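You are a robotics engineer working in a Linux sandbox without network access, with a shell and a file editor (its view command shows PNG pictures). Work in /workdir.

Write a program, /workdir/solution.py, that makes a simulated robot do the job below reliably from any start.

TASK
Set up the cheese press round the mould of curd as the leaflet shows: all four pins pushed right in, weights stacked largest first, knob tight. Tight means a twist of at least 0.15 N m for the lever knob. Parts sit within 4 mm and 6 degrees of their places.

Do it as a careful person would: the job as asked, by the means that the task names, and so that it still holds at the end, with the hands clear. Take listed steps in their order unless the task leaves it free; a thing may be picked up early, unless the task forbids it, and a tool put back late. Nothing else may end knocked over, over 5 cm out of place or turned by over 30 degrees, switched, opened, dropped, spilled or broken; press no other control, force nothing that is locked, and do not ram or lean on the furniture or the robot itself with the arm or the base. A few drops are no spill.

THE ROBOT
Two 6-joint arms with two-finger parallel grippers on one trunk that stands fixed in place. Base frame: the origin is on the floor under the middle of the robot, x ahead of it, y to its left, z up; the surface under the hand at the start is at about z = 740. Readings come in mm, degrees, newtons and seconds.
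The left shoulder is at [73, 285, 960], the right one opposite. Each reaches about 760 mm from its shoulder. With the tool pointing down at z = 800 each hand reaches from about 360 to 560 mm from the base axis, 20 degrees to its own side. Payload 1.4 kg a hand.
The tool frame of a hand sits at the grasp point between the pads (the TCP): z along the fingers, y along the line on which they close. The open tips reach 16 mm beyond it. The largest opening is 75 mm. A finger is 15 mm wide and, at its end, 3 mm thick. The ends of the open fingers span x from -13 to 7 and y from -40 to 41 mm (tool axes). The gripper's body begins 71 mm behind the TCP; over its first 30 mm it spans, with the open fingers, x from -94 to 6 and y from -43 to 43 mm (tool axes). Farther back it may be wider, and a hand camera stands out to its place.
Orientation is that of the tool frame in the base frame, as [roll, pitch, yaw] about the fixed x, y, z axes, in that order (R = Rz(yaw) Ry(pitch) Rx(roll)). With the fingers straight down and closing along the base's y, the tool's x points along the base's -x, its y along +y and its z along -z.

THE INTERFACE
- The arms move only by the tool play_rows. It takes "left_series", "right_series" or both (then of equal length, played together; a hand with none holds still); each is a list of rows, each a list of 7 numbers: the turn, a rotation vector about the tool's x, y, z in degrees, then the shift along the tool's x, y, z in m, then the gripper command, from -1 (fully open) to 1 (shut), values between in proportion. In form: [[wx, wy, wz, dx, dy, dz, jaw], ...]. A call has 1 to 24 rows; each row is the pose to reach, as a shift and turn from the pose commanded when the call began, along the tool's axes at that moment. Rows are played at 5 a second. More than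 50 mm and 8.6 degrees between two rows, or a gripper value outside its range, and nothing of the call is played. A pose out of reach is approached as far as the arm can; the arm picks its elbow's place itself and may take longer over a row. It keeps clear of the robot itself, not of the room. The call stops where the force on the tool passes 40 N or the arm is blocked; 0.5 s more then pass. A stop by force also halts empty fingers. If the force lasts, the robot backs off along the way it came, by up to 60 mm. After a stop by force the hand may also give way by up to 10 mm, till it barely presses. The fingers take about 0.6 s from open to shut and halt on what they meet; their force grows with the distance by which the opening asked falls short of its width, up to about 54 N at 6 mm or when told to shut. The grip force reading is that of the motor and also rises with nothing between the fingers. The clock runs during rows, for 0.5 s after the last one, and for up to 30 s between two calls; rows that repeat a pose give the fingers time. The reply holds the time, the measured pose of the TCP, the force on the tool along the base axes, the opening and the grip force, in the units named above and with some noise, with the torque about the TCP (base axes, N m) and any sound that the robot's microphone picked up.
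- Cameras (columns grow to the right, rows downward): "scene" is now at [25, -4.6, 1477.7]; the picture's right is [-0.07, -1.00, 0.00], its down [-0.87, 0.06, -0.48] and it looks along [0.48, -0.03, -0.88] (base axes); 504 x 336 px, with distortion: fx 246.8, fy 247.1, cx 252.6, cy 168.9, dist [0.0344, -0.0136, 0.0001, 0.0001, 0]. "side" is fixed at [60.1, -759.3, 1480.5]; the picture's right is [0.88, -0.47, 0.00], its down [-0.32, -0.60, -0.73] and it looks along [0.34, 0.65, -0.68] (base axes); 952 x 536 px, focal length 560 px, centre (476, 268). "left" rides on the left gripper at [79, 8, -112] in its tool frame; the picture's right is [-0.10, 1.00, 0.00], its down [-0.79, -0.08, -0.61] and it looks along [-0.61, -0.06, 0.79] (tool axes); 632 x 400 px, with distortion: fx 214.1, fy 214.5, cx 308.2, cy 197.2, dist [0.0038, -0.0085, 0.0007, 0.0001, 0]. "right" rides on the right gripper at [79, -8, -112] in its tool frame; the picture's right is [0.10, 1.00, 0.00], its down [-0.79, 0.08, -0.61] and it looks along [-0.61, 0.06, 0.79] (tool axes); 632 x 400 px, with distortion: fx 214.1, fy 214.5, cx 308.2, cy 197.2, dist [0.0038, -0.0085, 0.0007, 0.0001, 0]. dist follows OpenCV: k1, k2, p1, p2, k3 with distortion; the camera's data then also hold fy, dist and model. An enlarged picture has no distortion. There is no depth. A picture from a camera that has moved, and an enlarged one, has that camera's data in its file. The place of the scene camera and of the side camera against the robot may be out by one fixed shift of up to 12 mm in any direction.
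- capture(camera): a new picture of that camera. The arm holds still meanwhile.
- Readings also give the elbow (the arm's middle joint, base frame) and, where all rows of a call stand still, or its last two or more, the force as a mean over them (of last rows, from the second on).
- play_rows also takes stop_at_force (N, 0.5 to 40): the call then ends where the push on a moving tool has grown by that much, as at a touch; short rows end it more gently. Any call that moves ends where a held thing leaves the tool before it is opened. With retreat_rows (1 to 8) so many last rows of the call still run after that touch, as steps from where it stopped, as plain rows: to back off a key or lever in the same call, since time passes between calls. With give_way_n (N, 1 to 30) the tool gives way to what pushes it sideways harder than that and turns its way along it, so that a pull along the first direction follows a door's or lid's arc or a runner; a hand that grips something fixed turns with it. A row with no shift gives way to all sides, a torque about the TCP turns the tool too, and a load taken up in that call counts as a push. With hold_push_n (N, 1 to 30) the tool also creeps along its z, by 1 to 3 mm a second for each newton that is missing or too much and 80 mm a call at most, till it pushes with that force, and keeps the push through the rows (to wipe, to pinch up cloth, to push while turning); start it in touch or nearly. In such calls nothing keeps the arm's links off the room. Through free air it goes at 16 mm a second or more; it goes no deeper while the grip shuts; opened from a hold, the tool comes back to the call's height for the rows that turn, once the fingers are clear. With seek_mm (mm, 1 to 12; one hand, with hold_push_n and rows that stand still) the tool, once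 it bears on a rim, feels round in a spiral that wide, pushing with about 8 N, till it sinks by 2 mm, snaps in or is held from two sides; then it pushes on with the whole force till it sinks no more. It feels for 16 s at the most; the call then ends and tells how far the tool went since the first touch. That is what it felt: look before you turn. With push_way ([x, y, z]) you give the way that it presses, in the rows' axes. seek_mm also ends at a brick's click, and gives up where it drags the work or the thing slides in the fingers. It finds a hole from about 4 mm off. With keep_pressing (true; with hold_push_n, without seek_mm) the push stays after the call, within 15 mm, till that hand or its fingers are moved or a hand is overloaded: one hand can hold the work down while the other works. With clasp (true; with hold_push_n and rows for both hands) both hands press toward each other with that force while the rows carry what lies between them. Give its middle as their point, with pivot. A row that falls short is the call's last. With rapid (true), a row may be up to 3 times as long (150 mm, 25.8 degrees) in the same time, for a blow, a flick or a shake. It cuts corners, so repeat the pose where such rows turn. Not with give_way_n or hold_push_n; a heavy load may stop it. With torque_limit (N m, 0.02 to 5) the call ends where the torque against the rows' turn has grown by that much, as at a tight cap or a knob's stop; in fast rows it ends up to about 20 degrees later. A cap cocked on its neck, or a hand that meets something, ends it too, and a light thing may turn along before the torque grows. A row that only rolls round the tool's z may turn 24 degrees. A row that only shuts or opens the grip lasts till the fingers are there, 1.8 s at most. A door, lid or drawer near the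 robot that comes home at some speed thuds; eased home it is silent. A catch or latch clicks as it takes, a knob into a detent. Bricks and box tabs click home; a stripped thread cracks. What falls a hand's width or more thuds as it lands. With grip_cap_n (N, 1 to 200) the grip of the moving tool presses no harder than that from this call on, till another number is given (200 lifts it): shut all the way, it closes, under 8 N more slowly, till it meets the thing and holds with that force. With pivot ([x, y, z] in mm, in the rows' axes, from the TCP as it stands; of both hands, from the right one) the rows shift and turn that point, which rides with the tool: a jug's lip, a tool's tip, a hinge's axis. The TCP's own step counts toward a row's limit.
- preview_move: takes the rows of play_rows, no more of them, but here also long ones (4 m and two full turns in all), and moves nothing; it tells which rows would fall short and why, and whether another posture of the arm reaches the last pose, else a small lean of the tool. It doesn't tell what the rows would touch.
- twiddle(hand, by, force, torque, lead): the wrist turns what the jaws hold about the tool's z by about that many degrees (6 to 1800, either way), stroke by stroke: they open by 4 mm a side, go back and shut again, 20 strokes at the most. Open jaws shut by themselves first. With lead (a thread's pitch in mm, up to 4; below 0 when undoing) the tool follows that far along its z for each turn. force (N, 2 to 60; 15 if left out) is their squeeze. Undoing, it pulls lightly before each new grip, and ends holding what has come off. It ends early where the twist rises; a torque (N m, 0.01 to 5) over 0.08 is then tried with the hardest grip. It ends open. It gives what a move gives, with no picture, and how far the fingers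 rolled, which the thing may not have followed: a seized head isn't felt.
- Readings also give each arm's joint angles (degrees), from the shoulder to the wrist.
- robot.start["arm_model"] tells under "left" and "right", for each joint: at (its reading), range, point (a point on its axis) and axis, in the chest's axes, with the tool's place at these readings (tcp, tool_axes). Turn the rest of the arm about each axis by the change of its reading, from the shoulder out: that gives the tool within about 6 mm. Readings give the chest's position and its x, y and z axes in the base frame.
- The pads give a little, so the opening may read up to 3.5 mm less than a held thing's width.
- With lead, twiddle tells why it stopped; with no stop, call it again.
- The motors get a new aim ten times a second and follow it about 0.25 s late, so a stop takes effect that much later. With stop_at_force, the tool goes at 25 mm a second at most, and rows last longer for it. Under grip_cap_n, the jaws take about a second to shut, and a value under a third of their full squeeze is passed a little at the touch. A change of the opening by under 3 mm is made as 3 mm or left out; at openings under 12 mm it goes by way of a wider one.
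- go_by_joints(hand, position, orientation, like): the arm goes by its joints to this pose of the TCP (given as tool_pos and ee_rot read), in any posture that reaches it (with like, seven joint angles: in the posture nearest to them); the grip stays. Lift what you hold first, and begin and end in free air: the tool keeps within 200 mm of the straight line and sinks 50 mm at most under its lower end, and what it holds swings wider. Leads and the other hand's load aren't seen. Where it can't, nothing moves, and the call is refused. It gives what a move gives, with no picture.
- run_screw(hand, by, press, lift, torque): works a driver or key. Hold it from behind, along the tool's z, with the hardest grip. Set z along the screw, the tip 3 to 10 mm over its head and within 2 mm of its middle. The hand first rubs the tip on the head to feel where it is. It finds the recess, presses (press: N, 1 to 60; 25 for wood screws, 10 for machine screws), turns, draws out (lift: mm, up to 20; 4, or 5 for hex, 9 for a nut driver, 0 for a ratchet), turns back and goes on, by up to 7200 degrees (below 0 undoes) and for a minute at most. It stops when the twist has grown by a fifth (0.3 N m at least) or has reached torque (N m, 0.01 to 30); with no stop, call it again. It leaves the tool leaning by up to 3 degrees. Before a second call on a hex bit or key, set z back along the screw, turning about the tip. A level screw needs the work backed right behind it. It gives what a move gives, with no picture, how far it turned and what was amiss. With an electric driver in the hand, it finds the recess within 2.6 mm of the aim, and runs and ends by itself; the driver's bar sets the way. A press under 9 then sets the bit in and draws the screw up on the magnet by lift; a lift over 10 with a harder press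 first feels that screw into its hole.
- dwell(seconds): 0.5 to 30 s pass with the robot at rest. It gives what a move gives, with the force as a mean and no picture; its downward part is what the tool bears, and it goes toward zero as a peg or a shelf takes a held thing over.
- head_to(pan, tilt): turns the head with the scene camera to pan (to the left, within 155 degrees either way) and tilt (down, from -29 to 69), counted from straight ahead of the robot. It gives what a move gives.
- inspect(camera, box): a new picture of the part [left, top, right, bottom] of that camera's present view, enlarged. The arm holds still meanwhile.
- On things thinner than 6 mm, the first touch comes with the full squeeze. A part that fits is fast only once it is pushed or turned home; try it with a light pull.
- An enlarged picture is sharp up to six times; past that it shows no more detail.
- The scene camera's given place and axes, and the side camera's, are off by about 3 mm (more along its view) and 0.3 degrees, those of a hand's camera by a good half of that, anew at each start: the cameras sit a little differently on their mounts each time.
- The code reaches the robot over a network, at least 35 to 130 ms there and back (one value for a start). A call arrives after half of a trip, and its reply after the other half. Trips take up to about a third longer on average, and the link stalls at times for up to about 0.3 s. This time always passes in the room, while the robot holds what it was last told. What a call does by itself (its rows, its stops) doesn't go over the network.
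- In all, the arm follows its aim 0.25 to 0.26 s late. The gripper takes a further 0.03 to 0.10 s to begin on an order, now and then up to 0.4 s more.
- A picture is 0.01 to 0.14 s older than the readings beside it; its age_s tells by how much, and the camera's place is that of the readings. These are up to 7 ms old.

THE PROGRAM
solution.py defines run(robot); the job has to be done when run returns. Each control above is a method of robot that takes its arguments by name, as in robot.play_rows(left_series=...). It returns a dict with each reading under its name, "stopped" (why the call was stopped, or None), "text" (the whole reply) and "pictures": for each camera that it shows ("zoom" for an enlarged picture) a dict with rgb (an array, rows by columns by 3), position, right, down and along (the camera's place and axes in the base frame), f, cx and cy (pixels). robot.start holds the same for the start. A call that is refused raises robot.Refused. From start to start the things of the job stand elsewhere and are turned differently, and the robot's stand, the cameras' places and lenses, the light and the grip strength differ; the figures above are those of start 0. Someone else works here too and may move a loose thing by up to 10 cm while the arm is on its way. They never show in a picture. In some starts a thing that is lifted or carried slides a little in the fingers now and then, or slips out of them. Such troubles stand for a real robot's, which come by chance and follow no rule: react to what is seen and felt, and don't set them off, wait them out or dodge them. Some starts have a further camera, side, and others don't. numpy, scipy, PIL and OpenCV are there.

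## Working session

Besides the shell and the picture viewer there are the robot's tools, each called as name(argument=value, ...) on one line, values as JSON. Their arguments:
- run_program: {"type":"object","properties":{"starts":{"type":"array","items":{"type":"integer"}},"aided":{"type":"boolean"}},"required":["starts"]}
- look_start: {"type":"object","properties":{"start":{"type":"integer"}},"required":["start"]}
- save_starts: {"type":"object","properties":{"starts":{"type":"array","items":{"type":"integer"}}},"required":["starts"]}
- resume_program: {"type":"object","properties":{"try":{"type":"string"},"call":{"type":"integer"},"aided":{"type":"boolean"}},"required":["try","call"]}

Start 0 reads:
time_s: 0.0
left_tool_pos: [272.5, -9.5, 983.9]
left_ee_rot: [-179.4, 0.5, 179.3]
left_force: [-0.4, -1.1, -0.1]
left_moment: [-0.01, 0.03, -0.03]
left_opening: 75.0
left_gripper_force: 0.1
left_joint angles: [50.4, 29.3, 0.0, 66.7, 83.2, 90.0, 49.7]
left_elbow: [154.9, 185.0, 1190.1]
right_tool_pos: [292.8, -263.1, 980.0]
right_ee_rot: [179.3, 0.2, -179.8]
right_force: [-0.1, -0.2, -0.1]
right_moment: [-0.03, 0.0, 0.01]
right_opening: 75.0
right_gripper_force: 0.1
right_joint angles: [7.2, 1.3, 0.0, 103.2, 75.2, 89.3, 7.0]
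right_elbow: [86.1, -297.0, 1223.9]
chest position: [0.2, -0.1, 960.0]
chest axes: [[1.0, -0.0004, 0.0], [0.0004, 1.0, 0.0], [0.0, 0.0, 1.0]]
head pan, tilt: [-3.7, 61.1]
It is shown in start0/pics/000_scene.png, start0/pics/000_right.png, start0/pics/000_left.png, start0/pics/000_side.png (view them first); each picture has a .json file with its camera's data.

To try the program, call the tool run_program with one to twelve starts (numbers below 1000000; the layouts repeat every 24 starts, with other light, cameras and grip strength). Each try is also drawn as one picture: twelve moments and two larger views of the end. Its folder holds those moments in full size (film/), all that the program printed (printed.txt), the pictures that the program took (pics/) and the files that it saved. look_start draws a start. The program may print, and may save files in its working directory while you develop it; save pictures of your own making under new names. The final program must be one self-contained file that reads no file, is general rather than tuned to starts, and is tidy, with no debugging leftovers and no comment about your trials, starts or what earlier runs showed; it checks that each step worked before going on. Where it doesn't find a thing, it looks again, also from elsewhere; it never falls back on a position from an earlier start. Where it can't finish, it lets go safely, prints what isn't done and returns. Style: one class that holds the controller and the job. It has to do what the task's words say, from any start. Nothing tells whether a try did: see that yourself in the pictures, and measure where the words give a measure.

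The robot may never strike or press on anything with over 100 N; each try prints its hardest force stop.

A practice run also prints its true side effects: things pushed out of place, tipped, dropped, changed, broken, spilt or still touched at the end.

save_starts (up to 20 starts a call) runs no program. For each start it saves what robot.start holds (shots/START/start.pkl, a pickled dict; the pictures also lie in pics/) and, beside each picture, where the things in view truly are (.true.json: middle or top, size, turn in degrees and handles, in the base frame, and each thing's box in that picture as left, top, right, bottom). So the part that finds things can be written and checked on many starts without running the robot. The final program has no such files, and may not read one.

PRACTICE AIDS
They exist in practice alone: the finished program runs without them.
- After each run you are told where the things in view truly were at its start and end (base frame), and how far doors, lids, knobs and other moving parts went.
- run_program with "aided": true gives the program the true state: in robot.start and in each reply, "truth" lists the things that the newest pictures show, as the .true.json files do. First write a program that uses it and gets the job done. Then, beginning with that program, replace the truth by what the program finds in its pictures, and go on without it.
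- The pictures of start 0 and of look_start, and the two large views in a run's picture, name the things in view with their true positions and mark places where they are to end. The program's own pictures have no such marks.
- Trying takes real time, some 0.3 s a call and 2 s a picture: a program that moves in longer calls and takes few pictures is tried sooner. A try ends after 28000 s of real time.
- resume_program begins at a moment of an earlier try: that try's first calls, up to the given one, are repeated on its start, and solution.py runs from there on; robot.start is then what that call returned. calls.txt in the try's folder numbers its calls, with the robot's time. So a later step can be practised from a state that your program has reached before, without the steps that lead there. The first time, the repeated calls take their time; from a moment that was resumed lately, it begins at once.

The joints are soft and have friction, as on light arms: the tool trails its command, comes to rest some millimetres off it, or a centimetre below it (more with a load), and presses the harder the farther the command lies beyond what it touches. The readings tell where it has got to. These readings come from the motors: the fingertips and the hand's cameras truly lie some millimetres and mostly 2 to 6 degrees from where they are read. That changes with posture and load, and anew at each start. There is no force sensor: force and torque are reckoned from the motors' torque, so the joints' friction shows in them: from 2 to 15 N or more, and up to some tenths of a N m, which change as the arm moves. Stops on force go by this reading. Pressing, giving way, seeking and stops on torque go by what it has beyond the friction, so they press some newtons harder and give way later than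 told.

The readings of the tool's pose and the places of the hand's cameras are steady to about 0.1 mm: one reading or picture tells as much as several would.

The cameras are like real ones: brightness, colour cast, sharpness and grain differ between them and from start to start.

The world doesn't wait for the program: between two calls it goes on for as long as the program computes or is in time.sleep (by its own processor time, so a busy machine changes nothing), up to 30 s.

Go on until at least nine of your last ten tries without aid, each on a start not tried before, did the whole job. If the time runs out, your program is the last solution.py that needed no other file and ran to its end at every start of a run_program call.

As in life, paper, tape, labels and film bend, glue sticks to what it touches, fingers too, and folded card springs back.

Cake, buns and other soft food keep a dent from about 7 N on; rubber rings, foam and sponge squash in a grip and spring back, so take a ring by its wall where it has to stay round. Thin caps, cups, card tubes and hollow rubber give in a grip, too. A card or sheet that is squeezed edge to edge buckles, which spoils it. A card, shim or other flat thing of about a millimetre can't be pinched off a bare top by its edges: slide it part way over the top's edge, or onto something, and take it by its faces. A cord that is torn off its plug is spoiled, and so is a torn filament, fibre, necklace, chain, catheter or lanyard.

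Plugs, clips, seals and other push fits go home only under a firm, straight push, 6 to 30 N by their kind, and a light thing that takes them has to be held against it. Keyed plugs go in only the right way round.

```bash
cd /workdir; ls -laR . | head -50; cat start0/pics/*.json; nproc; free -g; python3 -V; pip list 2>/dev/null
```

```text
.:
total 16
drwxr-xr-x  4 agent agent 4096 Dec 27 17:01 .
drwxr-xr-x 22 root  root  4096 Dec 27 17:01 ..
drwxr-xr-x  2 agent agent 4096 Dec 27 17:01 pics
drwxr-xr-x  3 agent agent 4096 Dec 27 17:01 start0

./pics:
total 8
drwxr-xr-x 2 agent agent 4096 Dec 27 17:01 .
drwxr-xr-x 4 agent agent 4096 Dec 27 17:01 ..

./start0:
total 12
drwxr-xr-x 3 agent agent 4096 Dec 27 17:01 .
drwxr-xr-x 4 agent agent 4096 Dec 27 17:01 ..
drwxr-xr-x 2 agent agent 4096 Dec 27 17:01 pics

./start0/pics:
total 1816
drwxr-xr-x 2 agent agent   4096 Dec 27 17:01 .
drwxr-xr-x 3 agent agent   4096 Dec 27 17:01 ..
-rw-r--r-- 1 agent agent    273 Jan  1  1970 000_left.json
-rw-r--r-- 1 agent agent 349697 Jan  1  1970 000_left.png
-rw-r--r-- 1 agent agent    273 Jan  1  1970 000_right.json
-rw-r--r-- 1 agent agent 428237 Jan  1  1970 000_right.png
-rw-r--r-- 1 agent agent    271 Jan  1  1970 000_scene.json
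-rw-r--r-- 1 agent agent 297353 Jan  1  1970 000_scene.png
-rw-r--r-- 1 agent agent    196 Jan  1  1970 000_side.json
-rw-r--r-- 1 agent agent 750385 Jan  1  1970 000_side.png
{"position": [191.8, 0.4, 1095.4], "right": [0.1089, 0.994, -0.0085], "down": [0.7808, -0.0802, 0.6197], "along": [0.6153, -0.0742, -0.7848], "f": 214.1, "cx": 308.2, "cy": 197.2, "fy": 214.5, "dist": [0.0038, -0.0085, 0.0007, 0.0001, 0], "model": "radial", "age_s": 0.038}{"position": [213.8, -271.6, 1091.5], "right": [-0.102, 0.9947, 0.0133], "down": [0.7846, 0.0722, 0.6157], "along": [0.6115, 0.0732, -0.7879], "f": 214.1, "cx": 308.2, "cy": 197.2, "fy": 214.5, "dist": [0.0038, -0.0085, 0.0007, 0.0001, 0], "model": "radial", "age_s": 0.03}{"position": [25.0, -4.6, 1477.7], "right": [-0.065, -0.9979, 0.0], "down": [-0.8738, 0.057, -0.4829], "along": [0.4819, -0.0314, -0.8757], "f": 246.8, "cx": 252.6, "cy": 168.9, "fy": 247.1, "dist": [0.0344, -0.0136, 0.0001, 0.0001, 0], "model": "radial", "age_s": 0.034}{"position": [60.1, -759.3, 1480.5], "right": [0.8838, -0.4679, 0.0], "down": [-0.3181, -0.6008, -0.7334], "along": [0.3431, 0.6482, -0.6798], "f": 560.5, "cx": 476.0, "cy": 268.0, "age_s": 0.055}2
               total        used        free      shared  buff/cache   available
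Mem:               3           0           3           0           0           3
Swap:              0           0           0
Python 3.13.15
```

View /workdir/start0/pics/000_scene.png

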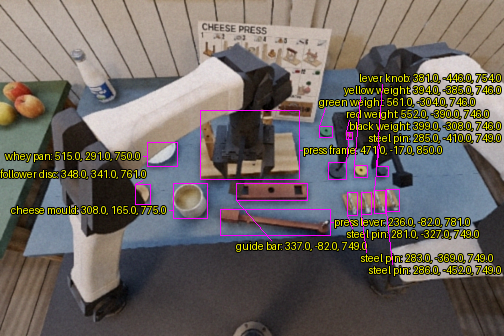

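View /workdir/start0/pics/000_right.png

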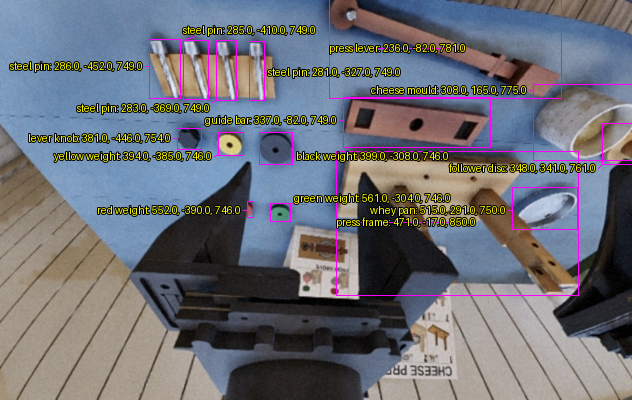

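View /workdir/start0/pics/000_left.png

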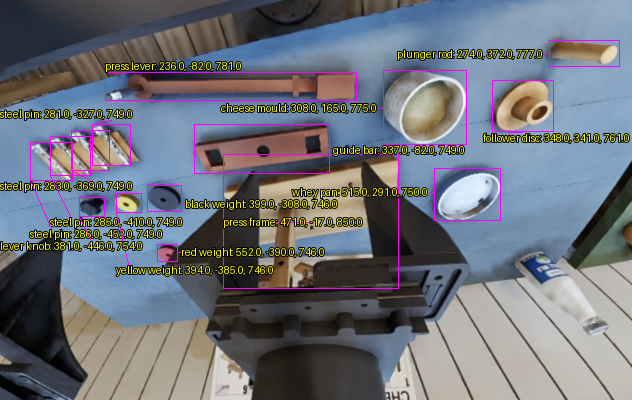

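View /workdir/start0/pics/000_side.png

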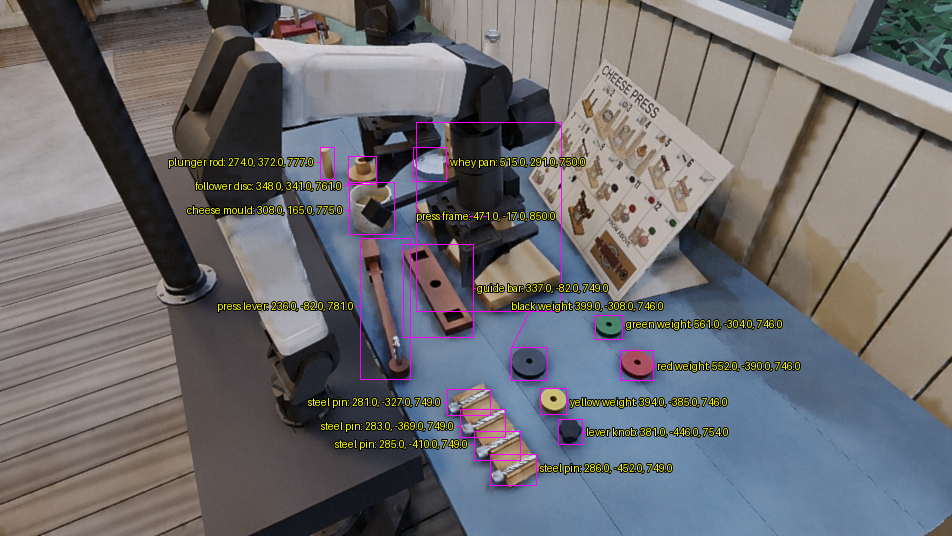

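save_starts(starts=[0,1,2,3,4,5,6,7,8,9,10,11])

```text
shots/0: start.pkl, pics/000_scene.true.json, pics/000_right.true.json, pics/000_left.true.json, pics/000_side.true.json
shots/1: start.pkl, pics/000_scene.true.json, pics/000_right.true.json, pics/000_left.true.json, pics/000_side.true.json
shots/2: start.pkl, pics/000_scene.true.json, pics/000_right.true.json, pics/000_left.true.json, pics/000_side.true.json
shots/3: start.pkl, pics/000_scene.true.json, pics/000_right.true.json, pics/000_left.true.json, pics/000_side.true.json
shots/4: start.pkl, pics/000_scene.true.json, pics/000_right.true.json, pics/000_left.true.json, pics/000_side.true.json
shots/5: start.pkl, pics/000_scene.true.json, pics/000_right.true.json, pics/000_left.true.json, pics/000_side.true.json
shots/6: start.pkl, pics/000_scene.true.json, pics/000_right.true.json, pics/000_left.true.json, pics/000_side.true.json
shots/7: start.pkl, pics/000_scene.true.json, pics/000_right.true.json, pics/000_left.true.json, pics/000_side.true.json
shots/8: start.pkl, pics/000_scene.true.json, pics/000_right.true.json, pics/000_left.true.json, pics/000_side.true.json
shots/9: start.pkl, pics/000_scene.true.json, pics/000_right.true.json, pics/000_left.true.json, pics/000_side.true.json
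shots/10: start.pkl, pics/000_scene.true.json, pics/000_right.true.json, pics/000_left.true.json, pics/000_side.true.json
shots/11: start.pkl, pics/000_scene.true.json, pics/000_right.true.json, pics/000_left.true.json, pics/000_side.true.json
```

save_starts(starts=[12,13,14,15,16,17,18,19,20,21,22,23])

```text
shots/12: start.pkl, pics/000_scene.true.json, pics/000_right.true.json, pics/000_left.true.json, pics/000_side.true.json
shots/13: start.pkl, pics/000_scene.true.json, pics/000_right.true.json, pics/000_left.true.json, pics/000_side.true.json
shots/14: start.pkl, pics/000_scene.true.json, pics/000_right.true.json, pics/000_left.true.json, pics/000_side.true.json
shots/15: start.pkl, pics/000_scene.true.json, pics/000_right.true.json, pics/000_left.true.json, pics/000_side.true.json
shots/16: start.pkl, pics/000_scene.true.json, pics/000_right.true.json, pics/000_left.true.json, pics/000_side.true.json
shots/17: start.pkl, pics/000_scene.true.json, pics/000_right.true.json, pics/000_left.true.json, pics/000_side.true.json
shots/18: start.pkl, pics/000_scene.true.json, pics/000_right.true.json, pics/000_left.true.json, pics/000_side.true.json
shots/19: start.pkl, pics/000_scene.true.json, pics/000_right.true.json, pics/000_left.true.json, pics/000_side.true.json
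shots/20: start.pkl, pics/000_scene.true.json, pics/000_right.true.json, pics/000_left.true.json, pics/000_side.true.json
shots/21: start.pkl, pics/000_scene.true.json, pics/000_right.true.json, pics/000_left.true.json, pics/000_side.true.json
shots/22: start.pkl, pics/000_scene.true.json, pics/000_right.true.json, pics/000_left.true.json, pics/000_side.true.json
shots/23: start.pkl, pics/000_scene.true.json, pics/000_right.true.json, pics/000_left.true.json, pics/000_side.true.json
```

```bash
cd /workdir; ls shots/0 shots/0/pics; cat shots/0/pics/000_side.true.json; python3 -c "
import pickle
d=pickle.load(open('shots/0/start.pkl','rb'))
for k,v in d.items():
    if k=='pictures':
        for c,p in v.items(): print(c,{a:(b if a!='rgb' else b.shape) for a,b in p.items()})
    else: print(k,':',v)
"; python3 -c "import numpy,scipy,cv2,PIL;print(numpy.__version__,scipy.__version__,cv2.__version__,PIL.__version__)"; python3 -c "import matplotlib"; python3 -c "import mujoco"; which gcc g++
```

```text
shots/0:
pics
start.pkl

shots/0/pics:
000_left.json
000_left.png
000_left.true.json
000_right.json
000_right.png
000_right.true.json
000_scene.json
000_scene.png
000_scene.true.json
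000_side.json
000_side.png
000_side.true.json
{"time_s": 0.0, "things": [{"name": "press frame", "centre": [471.0, -17.0, 850.0], "size": [320.0, 150.0, 220.0], "yaw": -89.0, "tilt": 0, "foot_top_z": [740.0, 960.0], "box": [416, 122, 561, 311]}, {"name": "whey pan", "centre": [515.0, 291.0, 750.0], "size": [116.0, 116.0, 20.0], "yaw": -121.0, "tilt": 0, "foot_top_z": [740.0, 760.0], "box": [413, 147, 446, 181]}, {"name": "cheese mould", "centre": [308.0, 165.0, 775.0], "size": [84.0, 84.0, 70.0], "yaw": 63.0, "tilt": 0, "foot_top_z": [740.0, 810.0], "box": [349, 182, 394, 234]}, {"name": "follower disc", "centre": [348.0, 341.0, 761.0], "size": [76.0, 76.0, 42.0], "yaw": 83.0, "tilt": 0, "foot_top_z": [740.0, 782.0], "box": [348, 156, 376, 184]}, {"name": "guide bar", "centre": [337.0, -82.0, 749.0], "size": [220.0, 50.0, 18.0], "yaw": -93.0, "tilt": 0, "foot_top_z": [740.0, 758.0], "box": [403, 244, 473, 337]}, {"name": "plunger rod", "centre": [274.0, 372.0, 777.0], "size": [20.0, 20.0, 74.0], "yaw": -44.0, "tilt": 0, "foot_top_z": [740.0, 814.0], "box": [320, 147, 334, 179]}, {"name": "press lever", "centre": [236.0, -82.0, 781.0], "size": [315.0, 32.0, 82.0], "yaw": -100.0, "tilt": 0, "foot_top_z": [740.0, 822.0], "box": [360, 238, 410, 379]}, {"name": "steel pin", "centre": [281.0, -327.0, 749.0], "size": [16.0, 16.0, 70.0], "yaw": -88.0, "tilt": 90, "foot_top_z": [740.0, 758.0], "box": [447, 389, 490, 415]}, {"name": "steel pin", "centre": [283.0, -369.0, 749.0], "size": [16.0, 16.0, 70.0], "yaw": -88.0, "tilt": 90, "foot_top_z": [740.0, 758.0], "box": [460, 409, 505, 437]}, {"name": "steel pin", "centre": [285.0, -410.0, 749.0], "size": [16.0, 16.0, 70.0], "yaw": -88.0, "tilt": 90, "foot_top_z": [740.0, 758.0], "box": [474, 431, 520, 460]}, {"name": "steel pin", "centre":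 [286.0, -452.0, 749.0], "size": [16.0, 16.0, 70.0], "yaw": -88.0, "tilt": 90, "foot_top_z": [740.0, 758.0], "box": [490, 454, 536, 485]}, {"name": "black weight", "centre": [399.0, -308.0, 746.0], "size": [56.0, 56.0, 12.0], "yaw": -76.0, "tilt": 0, "foot_top_z": [740.0, 752.0], "box": [511, 347, 547, 380]}, {"name": "red weight", "centre": [552.0, -390.0, 746.0], "size": [50.0, 50.0, 12.0], "yaw": -73.0, "tilt": 0, "foot_top_z": [740.0, 752.0], "box": [620, 350, 653, 380]}, {"name": "green weight", "centre": [561.0, -304.0, 746.0], "size": [44.0, 44.0, 12.0], "yaw": -122.0, "tilt": 0, "foot_top_z": [740.0, 752.0], "box": [595, 315, 622, 339]}, {"name": "yellow weight", "centre": [394.0, -385.0, 746.0], "size": [38.0, 38.0, 12.0], "yaw": -98.0, "tilt": 0, "foot_top_z": [740.0, 752.0], "box": [540, 388, 566, 414]}, {"name": "lever knob", "centre": [381.0, -446.0, 754.0], "size": [34.0, 31.0, 29.0], "yaw": -92.0, "tilt": 0, "foot_top_z": [740.0, 769.0], "box": [558, 419, 582, 444]}]}stopped : None
text : time_s: 0.0
left_tool_pos: [272.5, -9.5, 983.9]
left_ee_rot: [-179.4, 0.5, 179.3]
left_force: [-0.4, -1.1, -0.1]
left_moment: [-0.01, 0.03, -0.03]
left_opening: 75.0
left_gripper_force: 0.1
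left_joint angles: [50.4, 29.3, 0.0, 66.7, 83.2, 90.0, 49.7]
left_elbow: [154.9, 185.0, 1190.1]
right_tool_pos: [292.8, -263.1, 980.0]
right_ee_rot: [179.3, 0.2, -179.8]
right_force: [-0.1, -0.2, -0.1]
right_moment: [-0.03, 0.0, 0.01]
right_opening: 75.0
right_gripper_force: 0.1
right_joint angles: [7.2, 1.3, 0.0, 103.2, 75.2, 89.3, 7.0]
right_elbow: [86.1, -297.0, 1223.9]
chest position: [0.2, -0.1, 960.0]
chest axes: [[1.0, -0.0004, 0.0], [0.0004, 1.0, 0.0], [0.0, 0.0, 1.0]]
head pan, tilt: [-3.7, 61.1]
time_s : 0.0
left_tool_pos : [272.5, -9.5, 983.9]
left_ee_rot : [-179.4, 0.5, 179.3]
left_force : [-0.4, -1.1, -0.1]
left_moment : [-0.01, 0.03, -0.03]
left_opening : 75.0
left_gripper_force : 0.1
left_joint angles : [50.4, 29.3, 0.0, 66.7, 83.2, 90.0, 49.7]
left_elbow : [154.9, 185.0, 1190.1]
right_tool_pos : [292.8, -263.1, 980.0]
right_ee_rot : [179.3, 0.2, -179.8]
right_force : [-0.1, -0.2, -0.1]
right_moment : [-0.03, 0.0, 0.01]
right_opening : 75.0
right_gripper_force : 0.1
right_joint angles : [7.2, 1.3, 0.0, 103.2, 75.2, 89.3, 7.0]
right_elbow : [86.1, -297.0, 1223.9]
chest position : [0.2, -0.1, 960.0]
chest axes : [[1.0, -0.0004, 0.0], [0.0004, 1.0, 0.0], [0.0, 0.0, 1.0]]
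head pan, tilt : [-3.7, 61.1]
scene {'position': array([  25. ,   -4.6, 1477.7]), 'right': array([-0.065 , -0.9979,  0.    ]), 'down': array([-0.8738,  0.057 , -0.4829]), 'along': array([ 0.4819, -0.0314, -0.8757]), 'f': 246.8, 'cx': 252.6, 'cy': 168.9, 'fy': 247.1, 'dist': array([ 0.0344, -0.0136,  0.0001,  0.0001,  0.    ]), 'model': 'radial', 'age_s': 0.034, 'rgb': (336, 504, 3)}
right {'position': array([ 213.8, -271.6, 1091.5]), 'right': array([-0.102 ,  0.9947,  0.0133]), 'down': array([0.7846, 0.0722, 0.6157]), 'along': array([ 0.6115,  0.0732, -0.7879]), 'f': 214.1, 'cx': 308.2, 'cy': 197.2, 'fy': 214.5, 'dist': array([ 0.0038, -0.0085,  0.0007,  0.0001,  0.    ]), 'model': 'radial', 'age_s': 0.03, 'rgb': (400, 632, 3)}
left {'position': array([1.9180e+02, 4.0000e-01, 1.0954e+03]), 'right': array([ 0.1089,  0.994 , -0.0085]), 'down': array([ 0.7808, -0.0802,  0.6197]), 'along': array([ 0.6153, -0.0742, -0.7848]), 'f': 214.1, 'cx': 308.2, 'cy': 197.2, 'fy': 214.5, 'dist': array([ 0.0038, -0.0085,  0.0007,  0.0001,  0.    ]), 'model': 'radial', 'age_s': 0.038, 'rgb': (400, 632, 3)}
side {'position': array([  60.1, -759.3, 1480.5]), 'right': array([ 0.8838, -0.4679,  0.    ]), 'down': array([-0.3181, -0.6008, -0.7334]), 'along': array([ 0.3431,  0.6482, -0.6798]), 'f': 560.5, 'cx': 476.0, 'cy': 268.0, 'age_s': 0.055, 'rgb': (536, 952, 3)}
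arm_model : {'left': {'at': [50.39, 29.27, 0.0, 66.71, 83.25, 89.97, 49.72], 'range': [[-148.0, 173.0], [-88.0, 118.0], [0.0, 0.0], [2.0, 175.0], [-88.0, 88.0], [2.0, 178.0], [-118.0, 118.0]], 'point': [[60.0, 300.0, -40.9], [72.7, 284.6, 0.0], [72.7, 284.6, 0.0], [155.0, 185.1, 230.3], [314.4, -7.4, 264.4], [340.2, -38.6, 191.0], [315.3, -8.5, 155.2]], 'axis': [[0.0, 0.0, -1.0], [0.7704, 0.6376, 0.0], [0.0, 0.0, 0.0], [0.7704, 0.6376, 0.0], [0.7704, 0.6376, 0.0], [0.6375, -0.7703, 0.0135], [-0.0082, 0.0108, 0.9999]], 'slides': [False, False, False, False, False, False, False], 'tcp': [272.4, -9.4, 23.8], 'tool_axes': [[-0.9999, 0.0117, -0.0083], [0.0118, 0.9999, -0.0107], [0.0082, -0.0108, -0.9999]]}, 'right': {'at': [7.22, 1.32, 0.0, 103.23, 75.2, 89.3, 6.96], 'range': [[-148.0, 173.0], [-88.0, 118.0], [0.0, 0.0], [2.0, 175.0], [-88.0, 88.0], [2.0, 178.0], [-118.0, 118.0]], 'point': [[60.0, -300.0, -40.9], [79.8, -297.5, 0.0], [79.8, -297.5, 0.0], [85.9, -296.7, 263.9], [336.1, -265.0, 260.5], [375.6, -260.0, 186.6], [336.5, -264.5, 151.2]], 'axis': [[0.0, 0.0, 1.0], [-0.1257, 0.9921, 0.0], [0.0, 0.0, 0.0], [-0.1257, 0.9921, 0.0], [-0.1257, 0.9921, 0.0], [-0.9921, -0.1257, -0.0044], [0.0028, 0.0127, -0.9999]], 'slides': [False, False, False, False, False, False, False], 'tcp': [292.9, -263.1, 20.0], 'tool_axes': [[-1.0, -0.0046, -0.0029], [-0.0046, 0.9999, 0.0127], [0.0028, 0.0127, -0.9999]]}}
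2.3.5 1.16.1 4.12.0 12.3.0Traceback (most recent call last):
  File "<string>", line 1, in <module>
    import matplotlib
ModuleNotFoundError: No module named 'matplotlib'
which: no gcc in (/usr/local/sbin:/usr/local/bin:/usr/sbin:/usr/bin:/sbin:/bin)
which: no g++ in (/usr/local/sbin:/usr/local/bin:/usr/sbin:/usr/bin:/sbin:/bin)
```

```bash
cd /workdir; ls; python3 -c "
import json,glob
import numpy as np
for s in range(24):
    T={}
    cams=[]
    for f in sorted(glob.glob(f'shots/{s}/pics/*.true.json')):
        cams.append(f.split('_')[-1][:-10])
        for t in json.load(open(f))['things']:
            T[(t['name'],tuple(t['centre']))]=t
    print('---',s,cams)
    for k,t in sorted(T.items()):
        print('  ',t['name'],t['centre'],t['size'],t['yaw'],t['tilt'],t['foot_top_z'], {a:b for a,b in t.items() if a not in ('name','centre','size','yaw','tilt','foot_top_z','box')})
" > truths.txt; head -120 truths.txt
```

```text
pics
shots
start0
--- 0 ['left', 'right', 'scene', 'side']
   black weight [399.0, -308.0, 746.0] [56.0, 56.0, 12.0] -76.0 0 [740.0, 752.0] {}
   cheese mould [308.0, 165.0, 775.0] [84.0, 84.0, 70.0] 63.0 0 [740.0, 810.0] {}
   follower disc [348.0, 341.0, 761.0] [76.0, 76.0, 42.0] 83.0 0 [740.0, 782.0] {}
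   green weight [561.0, -304.0, 746.0] [44.0, 44.0, 12.0] -122.0 0 [740.0, 752.0] {}
   guide bar [337.0, -82.0, 749.0] [220.0, 50.0, 18.0] -93.0 0 [740.0, 758.0] {}
   lever knob [381.0, -446.0, 754.0] [34.0, 31.0, 29.0] -92.0 0 [740.0, 769.0] {}
   plunger rod [274.0, 372.0, 777.0] [20.0, 20.0, 74.0] -44.0 0 [740.0, 814.0] {}
   press frame [471.0, -17.0, 850.0] [320.0, 150.0, 220.0] -89.0 0 [740.0, 960.0] {}
   press lever [236.0, -82.0, 781.0] [315.0, 32.0, 82.0] -100.0 0 [740.0, 822.0] {}
   red weight [552.0, -390.0, 746.0] [50.0, 50.0, 12.0] -73.0 0 [740.0, 752.0] {}
   steel pin [281.0, -327.0, 749.0] [16.0, 16.0, 70.0] -88.0 90 [740.0, 758.0] {}
   steel pin [283.0, -369.0, 749.0] [16.0, 16.0, 70.0] -88.0 90 [740.0, 758.0] {}
   steel pin [285.0, -410.0, 749.0] [16.0, 16.0, 70.0] -88.0 90 [740.0, 758.0] {}
   steel pin [286.0, -452.0, 749.0] [16.0, 16.0, 70.0] -88.0 90 [740.0, 758.0] {}
   whey pan [515.0, 291.0, 750.0] [116.0, 116.0, 20.0] -121.0 0 [740.0, 760.0] {}
   yellow weight [394.0, -385.0, 746.0] [38.0, 38.0, 12.0] -98.0 0 [740.0, 752.0] {}
--- 1 ['left', 'right', 'scene', 'side']
   black weight [419.0, -297.0, 746.0] [56.0, 56.0, 12.0] -173.0 0 [740.0, 752.0] {}
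   cheese mould [333.0, 168.0, 775.0] [84.0, 84.0, 70.0] -112.0 0 [740.0, 810.0] {}
   follower disc [319.0, 375.0, 761.0] [76.0, 76.0, 42.0] -13.0 0 [740.0, 782.0] {}
   green weight [529.0, -312.0, 746.0] [44.0, 44.0, 12.0] -35.0 0 [740.0, 752.0] {}
   guide bar [338.0, -52.0, 749.0] [220.0, 50.0, 18.0] -88.0 0 [740.0, 758.0] {}
   lever knob [542.0, -440.0, 754.0] [34.0, 31.0, 29.0] -27.0 0 [740.0, 769.0] {}
   plunger rod [237.0, 245.0, 777.0] [20.0, 20.0, 74.0] 42.0 0 [740.0, 814.0] {}
   press frame [493.0, -56.0, 850.0] [320.0, 150.0, 220.0] 86.0 0 [740.0, 960.0] {}
   press lever [235.0, 44.0, 781.0] [315.0, 32.0, 82.0] 89.0 0 [740.0, 822.0] {}
   red weight [694.0, -384.0, 746.0] [50.0, 50.0, 12.0] -97.0 0 [740.0, 752.0] {}
   steel pin [251.0, -327.0, 749.0] [16.0, 16.0, 70.0] -117.0 90 [740.0, 758.0] {}
   steel pin [270.0, -289.0, 749.0] [16.0, 16.0, 70.0] -117.0 90 [740.0, 758.0] {}
   steel pin [289.0, -253.0, 749.0] [16.0, 16.0, 70.0] -117.0 90 [740.0, 758.0] {}
   steel pin [308.0, -216.0, 749.0] [16.0, 16.0, 70.0] -117.0 90 [740.0, 758.0] {}
   whey pan [483.0, 217.0, 750.0] [116.0, 116.0, 20.0] 10.0 0 [740.0, 760.0] {}
   yellow weight [459.0, -416.0, 746.0] [38.0, 38.0, 12.0] -107.0 0 [740.0, 752.0] {}
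--- 2 ['left', 'right', 'scene', 'side']
   black weight [442.0, -324.0, 746.0] [56.0, 56.0, 12.0] -74.0 0 [740.0, 752.0] {}
   cheese mould [391.0, 150.0, 775.0] [84.0, 84.0, 70.0] 93.0 0 [740.0, 810.0] {}
   follower disc [541.0, 296.0, 761.0] [76.0, 76.0, 42.0] 158.0 0 [740.0, 782.0] {}
   green weight [549.0, -256.0, 746.0] [44.0, 44.0, 12.0] -118.0 0 [740.0, 752.0] {}
   guide bar [389.0, -38.0, 749.0] [220.0, 50.0, 18.0] -94.0 0 [740.0, 758.0] {}
   lever knob [588.0, -592.0, 754.0] [34.0, 31.0, 29.0] -17.0 0 [740.0, 769.0] {}
   plunger rod [385.0, 269.0, 777.0] [20.0, 20.0, 74.0] 77.0 0 [740.0, 814.0] {}
   press frame [556.0, -8.0, 850.0] [320.0, 150.0, 220.0] -102.0 0 [740.0, 960.0] {}
   press lever [294.0, -63.0, 781.0] [315.0, 32.0, 82.0] -83.0 0 [740.0, 822.0] {}
   red weight [518.0, -361.0, 746.0] [50.0, 50.0, 12.0] -86.0 0 [740.0, 752.0] {}
   steel pin [297.0, -439.0, 749.0] [16.0, 16.0, 70.0] -101.0 90 [740.0, 758.0] {}
   steel pin [305.0, -398.0, 749.0] [16.0, 16.0, 70.0] -101.0 90 [740.0, 758.0] {}
   steel pin [312.0, -358.0, 749.0] [16.0, 16.0, 70.0] -101.0 90 [740.0, 758.0] {}
   steel pin [321.0, -317.0, 749.0] [16.0, 16.0, 70.0] -101.0 90 [740.0, 758.0] {}
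   whey pan [342.0, 382.0, 750.0] [116.0, 116.0, 20.0] 170.0 0 [740.0, 760.0] {}
   yellow weight [466.0, -432.0, 746.0] [38.0, 38.0, 12.0] -124.0 0 [740.0, 752.0] {}
--- 3 ['left', 'right', 'scene', 'side']
   black weight [465.0, -286.0, 746.0] [56.0, 56.0, 12.0] 109.0 0 [740.0, 752.0] {}
   cheese mould [378.0, 184.0, 775.0] [84.0, 84.0, 70.0] -175.0 0 [740.0, 810.0] {}
   follower disc [388.0, 434.0, 761.0] [76.0, 76.0, 42.0] -111.0 0 [740.0, 782.0] {}
   green weight [587.0, -308.0, 746.0] [44.0, 44.0, 12.0] -94.0 0 [740.0, 752.0] {}
   guide bar [369.0, -55.0, 749.0] [220.0, 50.0, 18.0] -107.0 0 [740.0, 758.0] {}
   lever knob [426.0, -511.0, 754.0] [34.0, 31.0, 29.0] 42.0 0 [740.0, 769.0] {}
   plunger rod [509.0, 329.0, 777.0] [20.0, 20.0, 74.0] 95.0 0 [740.0, 814.0] {}
   press frame [547.0, -60.0, 850.0] [320.0, 150.0, 220.0] -82.0 0 [740.0, 960.0] {}
   press lever [277.0, -75.0, 781.0] [315.0, 32.0, 82.0] -92.0 0 [740.0, 822.0] {}
   red weight [552.0, -453.0, 746.0] [50.0, 50.0, 12.0] 131.0 0 [740.0, 752.0] {}
   steel pin [311.0, -341.0, 749.0] [16.0, 16.0, 70.0] -79.0 90 [740.0, 758.0] {}
   steel pin [319.0, -382.0, 749.0] [16.0, 16.0, 70.0] -79.0 90 [740.0, 758.0] {}
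   steel pin [327.0, -422.0, 749.0] [16.0, 16.0, 70.0] -79.0 90 [740.0, 758.0] {}
   steel pin [334.0, -463.0, 749.0] [16.0, 16.0, 70.0] -79.0 90 [740.0, 758.0] {}
   whey pan [596.0, 197.0, 750.0] [116.0, 116.0, 20.0] -107.0 0 [740.0, 760.0] {}
   yellow weight [529.0, -371.0, 746.0] [38.0, 38.0, 12.0] -105.0 0 [740.0, 752.0] {}
--- 4 ['left', 'right', 'scene', 'side']
   black weight [463.0, -360.0, 746.0] [56.0, 56.0, 12.0] -84.0 0 [740.0, 752.0] {}
   cheese mould [386.0, 228.0, 775.0] [84.0, 84.0, 70.0] -121.0 0 [740.0, 810.0] {}
   follower disc [616.0, 310.0, 761.0] [76.0, 76.0, 42.0] 24.0 0 [740.0, 782.0] {}
   green weight [566.0, -417.0, 746.0] [44.0, 44.0, 12.0] -95.0 0 [740.0, 752.0] {}
   guide bar [396.0, -35.0, 749.0] [220.0, 50.0, 18.0] -91.0 0 [740.0, 758.0] {}
   lever knob [663.0, -503.0, 754.0] [34.0, 31.0, 29.0] -129.0 0 [740.0, 769.0] {}
   plunger rod [378.0, 363.0, 777.0] [20.0, 20.0, 74.0] 77.0 0 [740.0, 814.0] {}
   press frame [540.0, -98.0, 850.0] [320.0, 150.0, 220.0] -89.0 0 [740.0, 960.0] {}
   press lever [310.0, -56.0, 781.0] [315.0, 32.0, 82.0] -90.0 0 [740.0, 822.0] {}
   red weight [673.0, -430.0, 746.0] [50.0, 50.0, 12.0] -151.0 0 [740.0, 752.0] {}
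   steel pin [372.0, -431.0, 749.0] [16.0, 16.0, 70.0] -90.0 90 [740.0, 758.0] {}
   steel pin [372.0, -389.0, 749.0] [16.0, 16.0, 70.0] -90.0 90 [740.0, 758.0] {}
   steel pin [372.0, -349.0, 749.0] [16.0, 16.0, 70.0] -90.0 90 [740.0, 758.0] {}
   steel pin [372.0, -307.0, 749.0] [16.0, 16.0, 70.0] -90.0 90 [740.0, 758.0] {}
   whey pan [540.0, 158.0, 750.0] [116.0, 116.0, 20.0] -62.0 0 [740.0, 760.0] {}
   yellow weight [541.0, -491.0, 746.0] [38.0, 38.0, 12.0] -92.0 0 [740.0, 752.0] {}
--- 5 ['left', 'right', 'scene', 'side']
   black weight [552.0, -231.0, 746.0] [56.0, 56.0, 12.0] -87.0 0 [740.0, 752.0] {}
   cheese mould [355.0, 270.0, 775.0] [84.0, 84.0, 70.0] -67.0 0 [740.0, 810.0] {}
   follower disc [523.0, 423.0, 761.0] [76.0, 76.0, 42.0] 15.0 0 [740.0, 782.0] {}
   green weight [707.0, -178.0, 746.0] [44.0, 44.0, 12.0] 32.0 0 [740.0, 752.0] {}
   guide bar [359.0, -41.0, 749.0] [220.0, 50.0, 18.0] -87.0 0 [740.0, 758.0] {}
   lever knob [574.0, -431.0, 754.0] [34.0, 31.0, 29.0] 31.0 0 [740.0, 769.0] {}
   plunger rod [438.0, 360.0, 777.0] [20.0, 20.0, 74.0] -101.0 0 [740.0, 814.0] {}
   press frame [510.0, -20.0, 850.0] [320.0, 150.0, 220.0] -90.0 0 [740.0, 960.0] {}
   press lever [286.0, -68.0, 781.0] [315.0, 32.0, 82.0] -93.0 0 [740.0, 822.0] {}
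   red weight [732.0, -263.0, 746.0] [50.0, 50.0, 12.0] -146.0 0 [740.0, 752.0] {}
   steel pin [361.0, -359.0, 749.0] [16.0, 16.0, 70.0] -96.0 90 [740.0, 758.0] {}
   steel pin [365.0, -317.0, 749.0] [16.0, 16.0, 70.0] -96.0 90 [740.0, 758.0] {}
   steel pin [369.0, -277.0, 749.0] [16.0, 16.0, 70.0] -96.0 90 [740.0, 758.0] {}
   steel pin [373.0, -235.0, 749.0] [16.0, 16.0, 70.0] -96.0 90 [740.0, 758.0] {}
   whey pan [544.0, 220.0, 750.0] [116.0, 116.0, 20.0] -1.0 0 [740.0, 760.0] {}
   yellow weight [471.0, -261.0, 746.0] [38.0, 38.0, 12.0] -174.0 0 [740.0, 752.0] {}
--- 6 ['left', 'right', 'scene', 'side']
   black weight [441.0, -317.0, 746.0] [56.0, 56.0, 12.0] -18.0 0 [740.0, 752.0] {}
   cheese mould [448.0, 181.0, 775.0] [84.0, 84.0, 70.0] 81.0 0 [740.0, 810.0] {}
   follower disc [576.0, 372.0, 761.0] [76.0, 76.0, 42.0] 48.0 0 [740.0, 782.0] {}
   green weight [554.0, -316.0, 746.0] [44.0, 44.0, 12.0] -5.0 0 [740.0, 752.0] {}
   guide bar [360.0, -140.0, 749.0] [220.0, 50.0, 18.0] -84.0 0 [740.0, 758.0] {}
   lever knob [526.0, -652.0, 754.0] [34.0, 31.0, 29.0] 110.0 0 [740.0, 769.0] {}
   plunger rod [348.0, 338.0, 777.0] [20.0, 20.0, 74.0] -155.0 0 [740.0, 814.0] {}
   press frame [533.0, -59.0, 850.0] [320.0, 150.0, 220.0] 79.0 0 [740.0, 960.0] {}
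   press lever [279.0, -77.0, 781.0] [315.0, 32.0, 82.0] -89.0 0 [740.0, 822.0] {}
   red weight [627.0, -372.0, 746.0] [50.0, 50.0, 12.0] -27.0 0 [740.0, 752.0] {}
   steel pin [343.0, -434.0, 749.0] [16.0, 16.0, 70.0] -95.0 90 [740.0, 758.0] {}
   steel pin [346.0, -392.0, 749.0] [16.0, 16.0, 70.0] -95.0 90 [740.0, 758.0] {}
   steel pin [350.0, -351.0, 749.0] [16.0, 16.0, 70.0] -95.0 90 [740.0, 758.0] {}
   steel pin [354.0, -309.0, 749.0] [16.0, 16.0, 70.0] -95.0 90 [740.0, 758.0] {}
   whey pan [648.0, 238.0, 750.0] [116.0, 116.0, 20.0] -179.0 0 [740.0, 760.0] {}
   yellow weight [511.0, -442.0, 746.0] [38.0, 38.0, 12.0] -66.0 0 [740.0, 752.0] {}
--- 7 ['left', 'right', 'scene', 'side']
```

```bash
cd /workdir; python3 -c "
import json,glob
import numpy as np
names=['press frame','press lever','guide bar','cheese mould','whey pan','follower disc','plunger rod','steel pin','black weight','red weight','green weight','yellow weight','lever knob']
for s in range(24):
    T={}
    for f in sorted(glob.glob(f'shots/{s}/pics/*.true.json')):
        for t in json.load(open(f))['things']:
            T.setdefault(t['name'],{})[tuple(t['centre'])]=t
    out=[]
    for n in names:
        if n not in T: out.append(n[:5]+' ???'); continue
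        c=np.mean([t['centre'] for t in T[n].values()],0); t=list(T[n].values())[0]
        out.append('%s %d,%d'%(n.split()[-1][:3] if n.startswith('press') else n[:3],c[0],c[1])+(' y%d'%t['yaw'] if n in names[:3] or n=='steel pin' else ''))
    print(s,'z',t['foot_top_z'][0],' | '.join(out), set(T)-set(names))
"
cat > solution.py <<'E'
import numpy as np
from scipy.spatial.transform import Rotation as Rot
def run(robot):
    r=robot.go_by_joints(hand='left',position=[300,400,1000],orientation=[180,0,180])
    print(r['text'])
    r=robot.go_by_joints(hand='right',position=[300,-400,1000],orientation=[180,0,180])
    print(r['text'])
    r=robot.head_to(pan=0,tilt=45)
    print(r['text'], r['pictures'].keys())
    r=robot.capture(camera='scene')
    r=robot.inspect(camera='side',box=[520,50,740,300])
    r=robot.inspect(camera='side',box=[540,50,680,190])
    r=robot.inspect(camera='side',box=[560,150,720,300])
    r=robot.inspect(camera='scene',box=[180,70,350,200])
    r=robot.inspect(camera='scene',box=[190,80,280,140])
    r=robot.inspect(camera='scene',box=[260,80,350,140])
    r=robot.inspect(camera='scene',box=[190,130,280,190])
    r=robot.inspect(camera='scene',box=[260,130,350,190])
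    print(r['text'], r['pictures'].keys())
    for k,p in r['pictures'].items(): print(k,{a:(b if a!='rgb' else b.shape) for a,b in p.items()})
E
```

```text
0 z 740.0 fra 471,-17 y-89 | lev 236,-82 y-100 | gui 337,-82 y-93 | che 308,165 | whe 515,291 | fol 348,341 | plu 274,372 | ste 283,-389 y-88 | bla 399,-308 | red 552,-390 | gre 561,-304 | yel 394,-385 | lev 381,-446 set()
1 z 740.0 fra 493,-56 y86 | lev 235,44 y89 | gui 338,-52 y-88 | che 333,168 | whe 483,217 | fol 319,375 | plu 237,245 | ste 279,-271 y-117 | bla 419,-297 | red 694,-384 | gre 529,-312 | yel 459,-416 | lev 542,-440 set()
2 z 740.0 fra 556,-8 y-102 | lev 294,-63 y-83 | gui 389,-38 y-94 | che 391,150 | whe 342,382 | fol 541,296 | plu 385,269 | ste 308,-378 y-101 | bla 442,-324 | red 518,-361 | gre 549,-256 | yel 466,-432 | lev 588,-592 set()
3 z 740.0 fra 547,-60 y-82 | lev 277,-75 y-92 | gui 369,-55 y-107 | che 378,184 | whe 596,197 | fol 388,434 | plu 509,329 | ste 322,-402 y-79 | bla 465,-286 | red 552,-453 | gre 587,-308 | yel 529,-371 | lev 426,-511 set()
4 z 740.0 fra 540,-98 y-89 | lev 310,-56 y-90 | gui 396,-35 y-91 | che 386,228 | whe 540,158 | fol 616,310 | plu 378,363 | ste 372,-369 y-90 | bla 463,-360 | red 673,-430 | gre 566,-417 | yel 541,-491 | lev 663,-503 set()
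5 z 740.0 fra 510,-20 y-90 | lev 286,-68 y-93 | gui 359,-41 y-87 | che 355,270 | whe 544,220 | fol 523,423 | plu 438,360 | ste 367,-297 y-96 | bla 552,-231 | red 732,-263 | gre 707,-178 | yel 471,-261 | lev 574,-431 set()
6 z 740.0 fra 533,-59 y79 | lev 279,-77 y-89 | gui 360,-140 y-84 | che 448,181 | whe 648,238 | fol 576,372 | plu 348,338 | ste 348,-371 y-95 | bla 441,-317 | red 627,-372 | gre 554,-316 | yel 511,-442 | lev 526,-652 set()
7 z 740.0 fra 484,235 y-90 | lev 236,273 y-93 | gui 353,221 y-88 | che 358,507 | whe 618,490 | fol 445,633 | plu 371,423 | ste 304,-64 y-82 | bla 395,27 | red 551,-142 | gre 501,29 | yel 466,-140 | lev 573,-216 set()
8 z 740.0 fra 510,180 y-90 | lev 291,281 y-87 | gui 369,254 y-86 | che 476,517 | whe 656,453 | fol 346,614 | plu 470,406 | ste 299,-91 y-89 | bla 442,-70 | red 652,-201 | gre 584,-37 | yel 547,-106 | lev 562,-233 set()
9 z 740.0 fra 492,-40 y-96 | lev 251,-40 y-91 | gui 350,-26 y-95 | che 301,206 | whe 521,284 | fol 479,436 | plu 220,319 | ste 255,-383 y-89 | bla 439,-261 | red 521,-379 | gre 543,-299 | yel 391,-440 | lev 594,-510 set()
10 z 740.0 fra 446,223 y-90 | lev 242,281 y-83 | gui 325,260 y-90 | che 359,508 | whe 546,474 | fol 373,722 | plu 601,669 | ste 314,-20 y-86 | bla 439,-29 | red 593,-44 | gre 588,52 | yel 447,-132 | lev 606,-203 set()
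11 z 740.0 fra 474,136 y-93 | lev 244,269 y-87 | gui 336,187 y-86 | che 347,392 | whe 533,383 | fol 335,559 | plu 435,353 | ste 281,-185 y-75 | bla 336,-6 | red 667,-179 | gre 576,-92 | yel 485,-232 | lev 589,-306 set()
12 z 740.0 fra 505,-86 y-89 | lev 242,-91 y-94 | gui 333,-110 y-84 | che 286,202 | whe 591,196 | fol 457,341 | plu 392,260 | ste 246,-407 y-89 | bla 341,-355 | red 535,-495 | gre 587,-351 | yel 497,-328 | lev 412,-444 set()
13 z 740.0 fra 510,-20 y-90 | lev 289,287 y88 | gui 355,-60 y92 | che 391,261 | whe 529,246 | fol 399,440 | plu 635,215 | ste 302,-352 y-96 | bla 465,-271 | red 627,-352 | gre 546,-280 | yel 505,-366 | lev 437,-468 set()
14 z 740.0 fra 547,76 y-77 | lev 274,-71 y-93 | gui 375,-32 y-87 | che 420,336 | whe 342,184 | fol 545,374 | plu 366,586 | ste 356,-272 y-103 | bla 484,-149 | red 657,-267 | gre 562,-190 | yel 503,-287 | lev 575,-447 set()
15 z 740.0 fra 602,-77 y91 | lev 336,-51 y-94 | gui 431,-73 y-98 | che 443,147 | whe 582,239 | fol 490,378 | plu 360,328 | ste 393,-421 y-89 | bla 372,-262 | red 667,-469 | gre 632,-331 | yel 531,-407 | lev 546,-511 set()
16 z 740.0 fra 560,-120 y-90 | lev 327,-46 y-91 | gui 416,-188 y-80 | che 430,136 | whe 601,173 | fol 465,267 | plu 364,217 | ste 391,-412 y-72 | bla 545,-347 | red 598,-464 | gre 726,-362 | yel 490,-428 | lev 555,-587 set()
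17 z 740.0 fra 536,222 y-88 | lev 305,282 y-88 | gui 391,178 y-95 | che 392,392 | whe 577,513 | fol 380,576 | plu 485,634 | ste 344,-160 y-72 | bla 454,-67 | red 550,-16 | gre 633,1 | yel 572,-107 | lev 505,-170 set()
18 z 740.0 fra 604,-77 y-98 | lev 340,-41 y-89 | gui 434,-9 y-88 | che 385,193 | whe 703,260 | fol 513,281 | plu 400,278 | ste 357,-397 y-100 | bla 433,-230 | red 576,-396 | gre 619,-308 | yel 472,-404 | lev 634,-485 set()
19 z 740.0 fra 534,-89 y-84 | lev 289,-82 y-89 | gui 372,-38 y97 | che 405,181 | whe 559,182 | fol 456,372 | plu 283,121 | ste 336,-437 y-102 | bla 456,-348 | red 662,-400 | gre 578,-344 | yel 566,-494 | lev 435,-505 set()
20 z 740.0 fra 510,180 y-90 | lev 293,283 y-90 | gui 369,256 y-80 | che 395,493 | whe 707,479 | fol 568,623 | plu 646,346 | ste 358,-82 y-86 | bla 463,-35 | red 623,-56 | gre 539,-43 | yel 446,-126 | lev 423,-209 set()
21 z 740.0 fra 518,-72 y-87 | lev 277,-67 y-90 | gui 380,-111 y83 | che 327,186 | whe 507,199 | fol 459,334 | plu 389,333 | ste 346,-385 y-108 | bla 478,-301 | red 541,-417 | gre 568,-298 | yel 449,-396 | lev 626,-472 set()
22 z 740.0 fra 557,171 y-99 | lev 296,284 y-101 | gui 387,226 y-89 | che 444,483 | whe 675,496 | fol 400,702 | plu 379,631 | ste 336,-133 y-93 | bla 349,36 | red 674,-154 | gre 517,-57 | yel 447,-86 | lev 422,-261 set()
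23 z 740.0 fra 472,255 y83 | lev 237,277 y-94 | gui 308,238 y-90 | che 317,511 | whe 563,593 | fol 331,643 | plu 435,544 | ste 286,-89 y-112 | bla 409,-16 | red 643,-30 | gre 560,-27 | yel 444,-110 | lev 418,-291 set()
```

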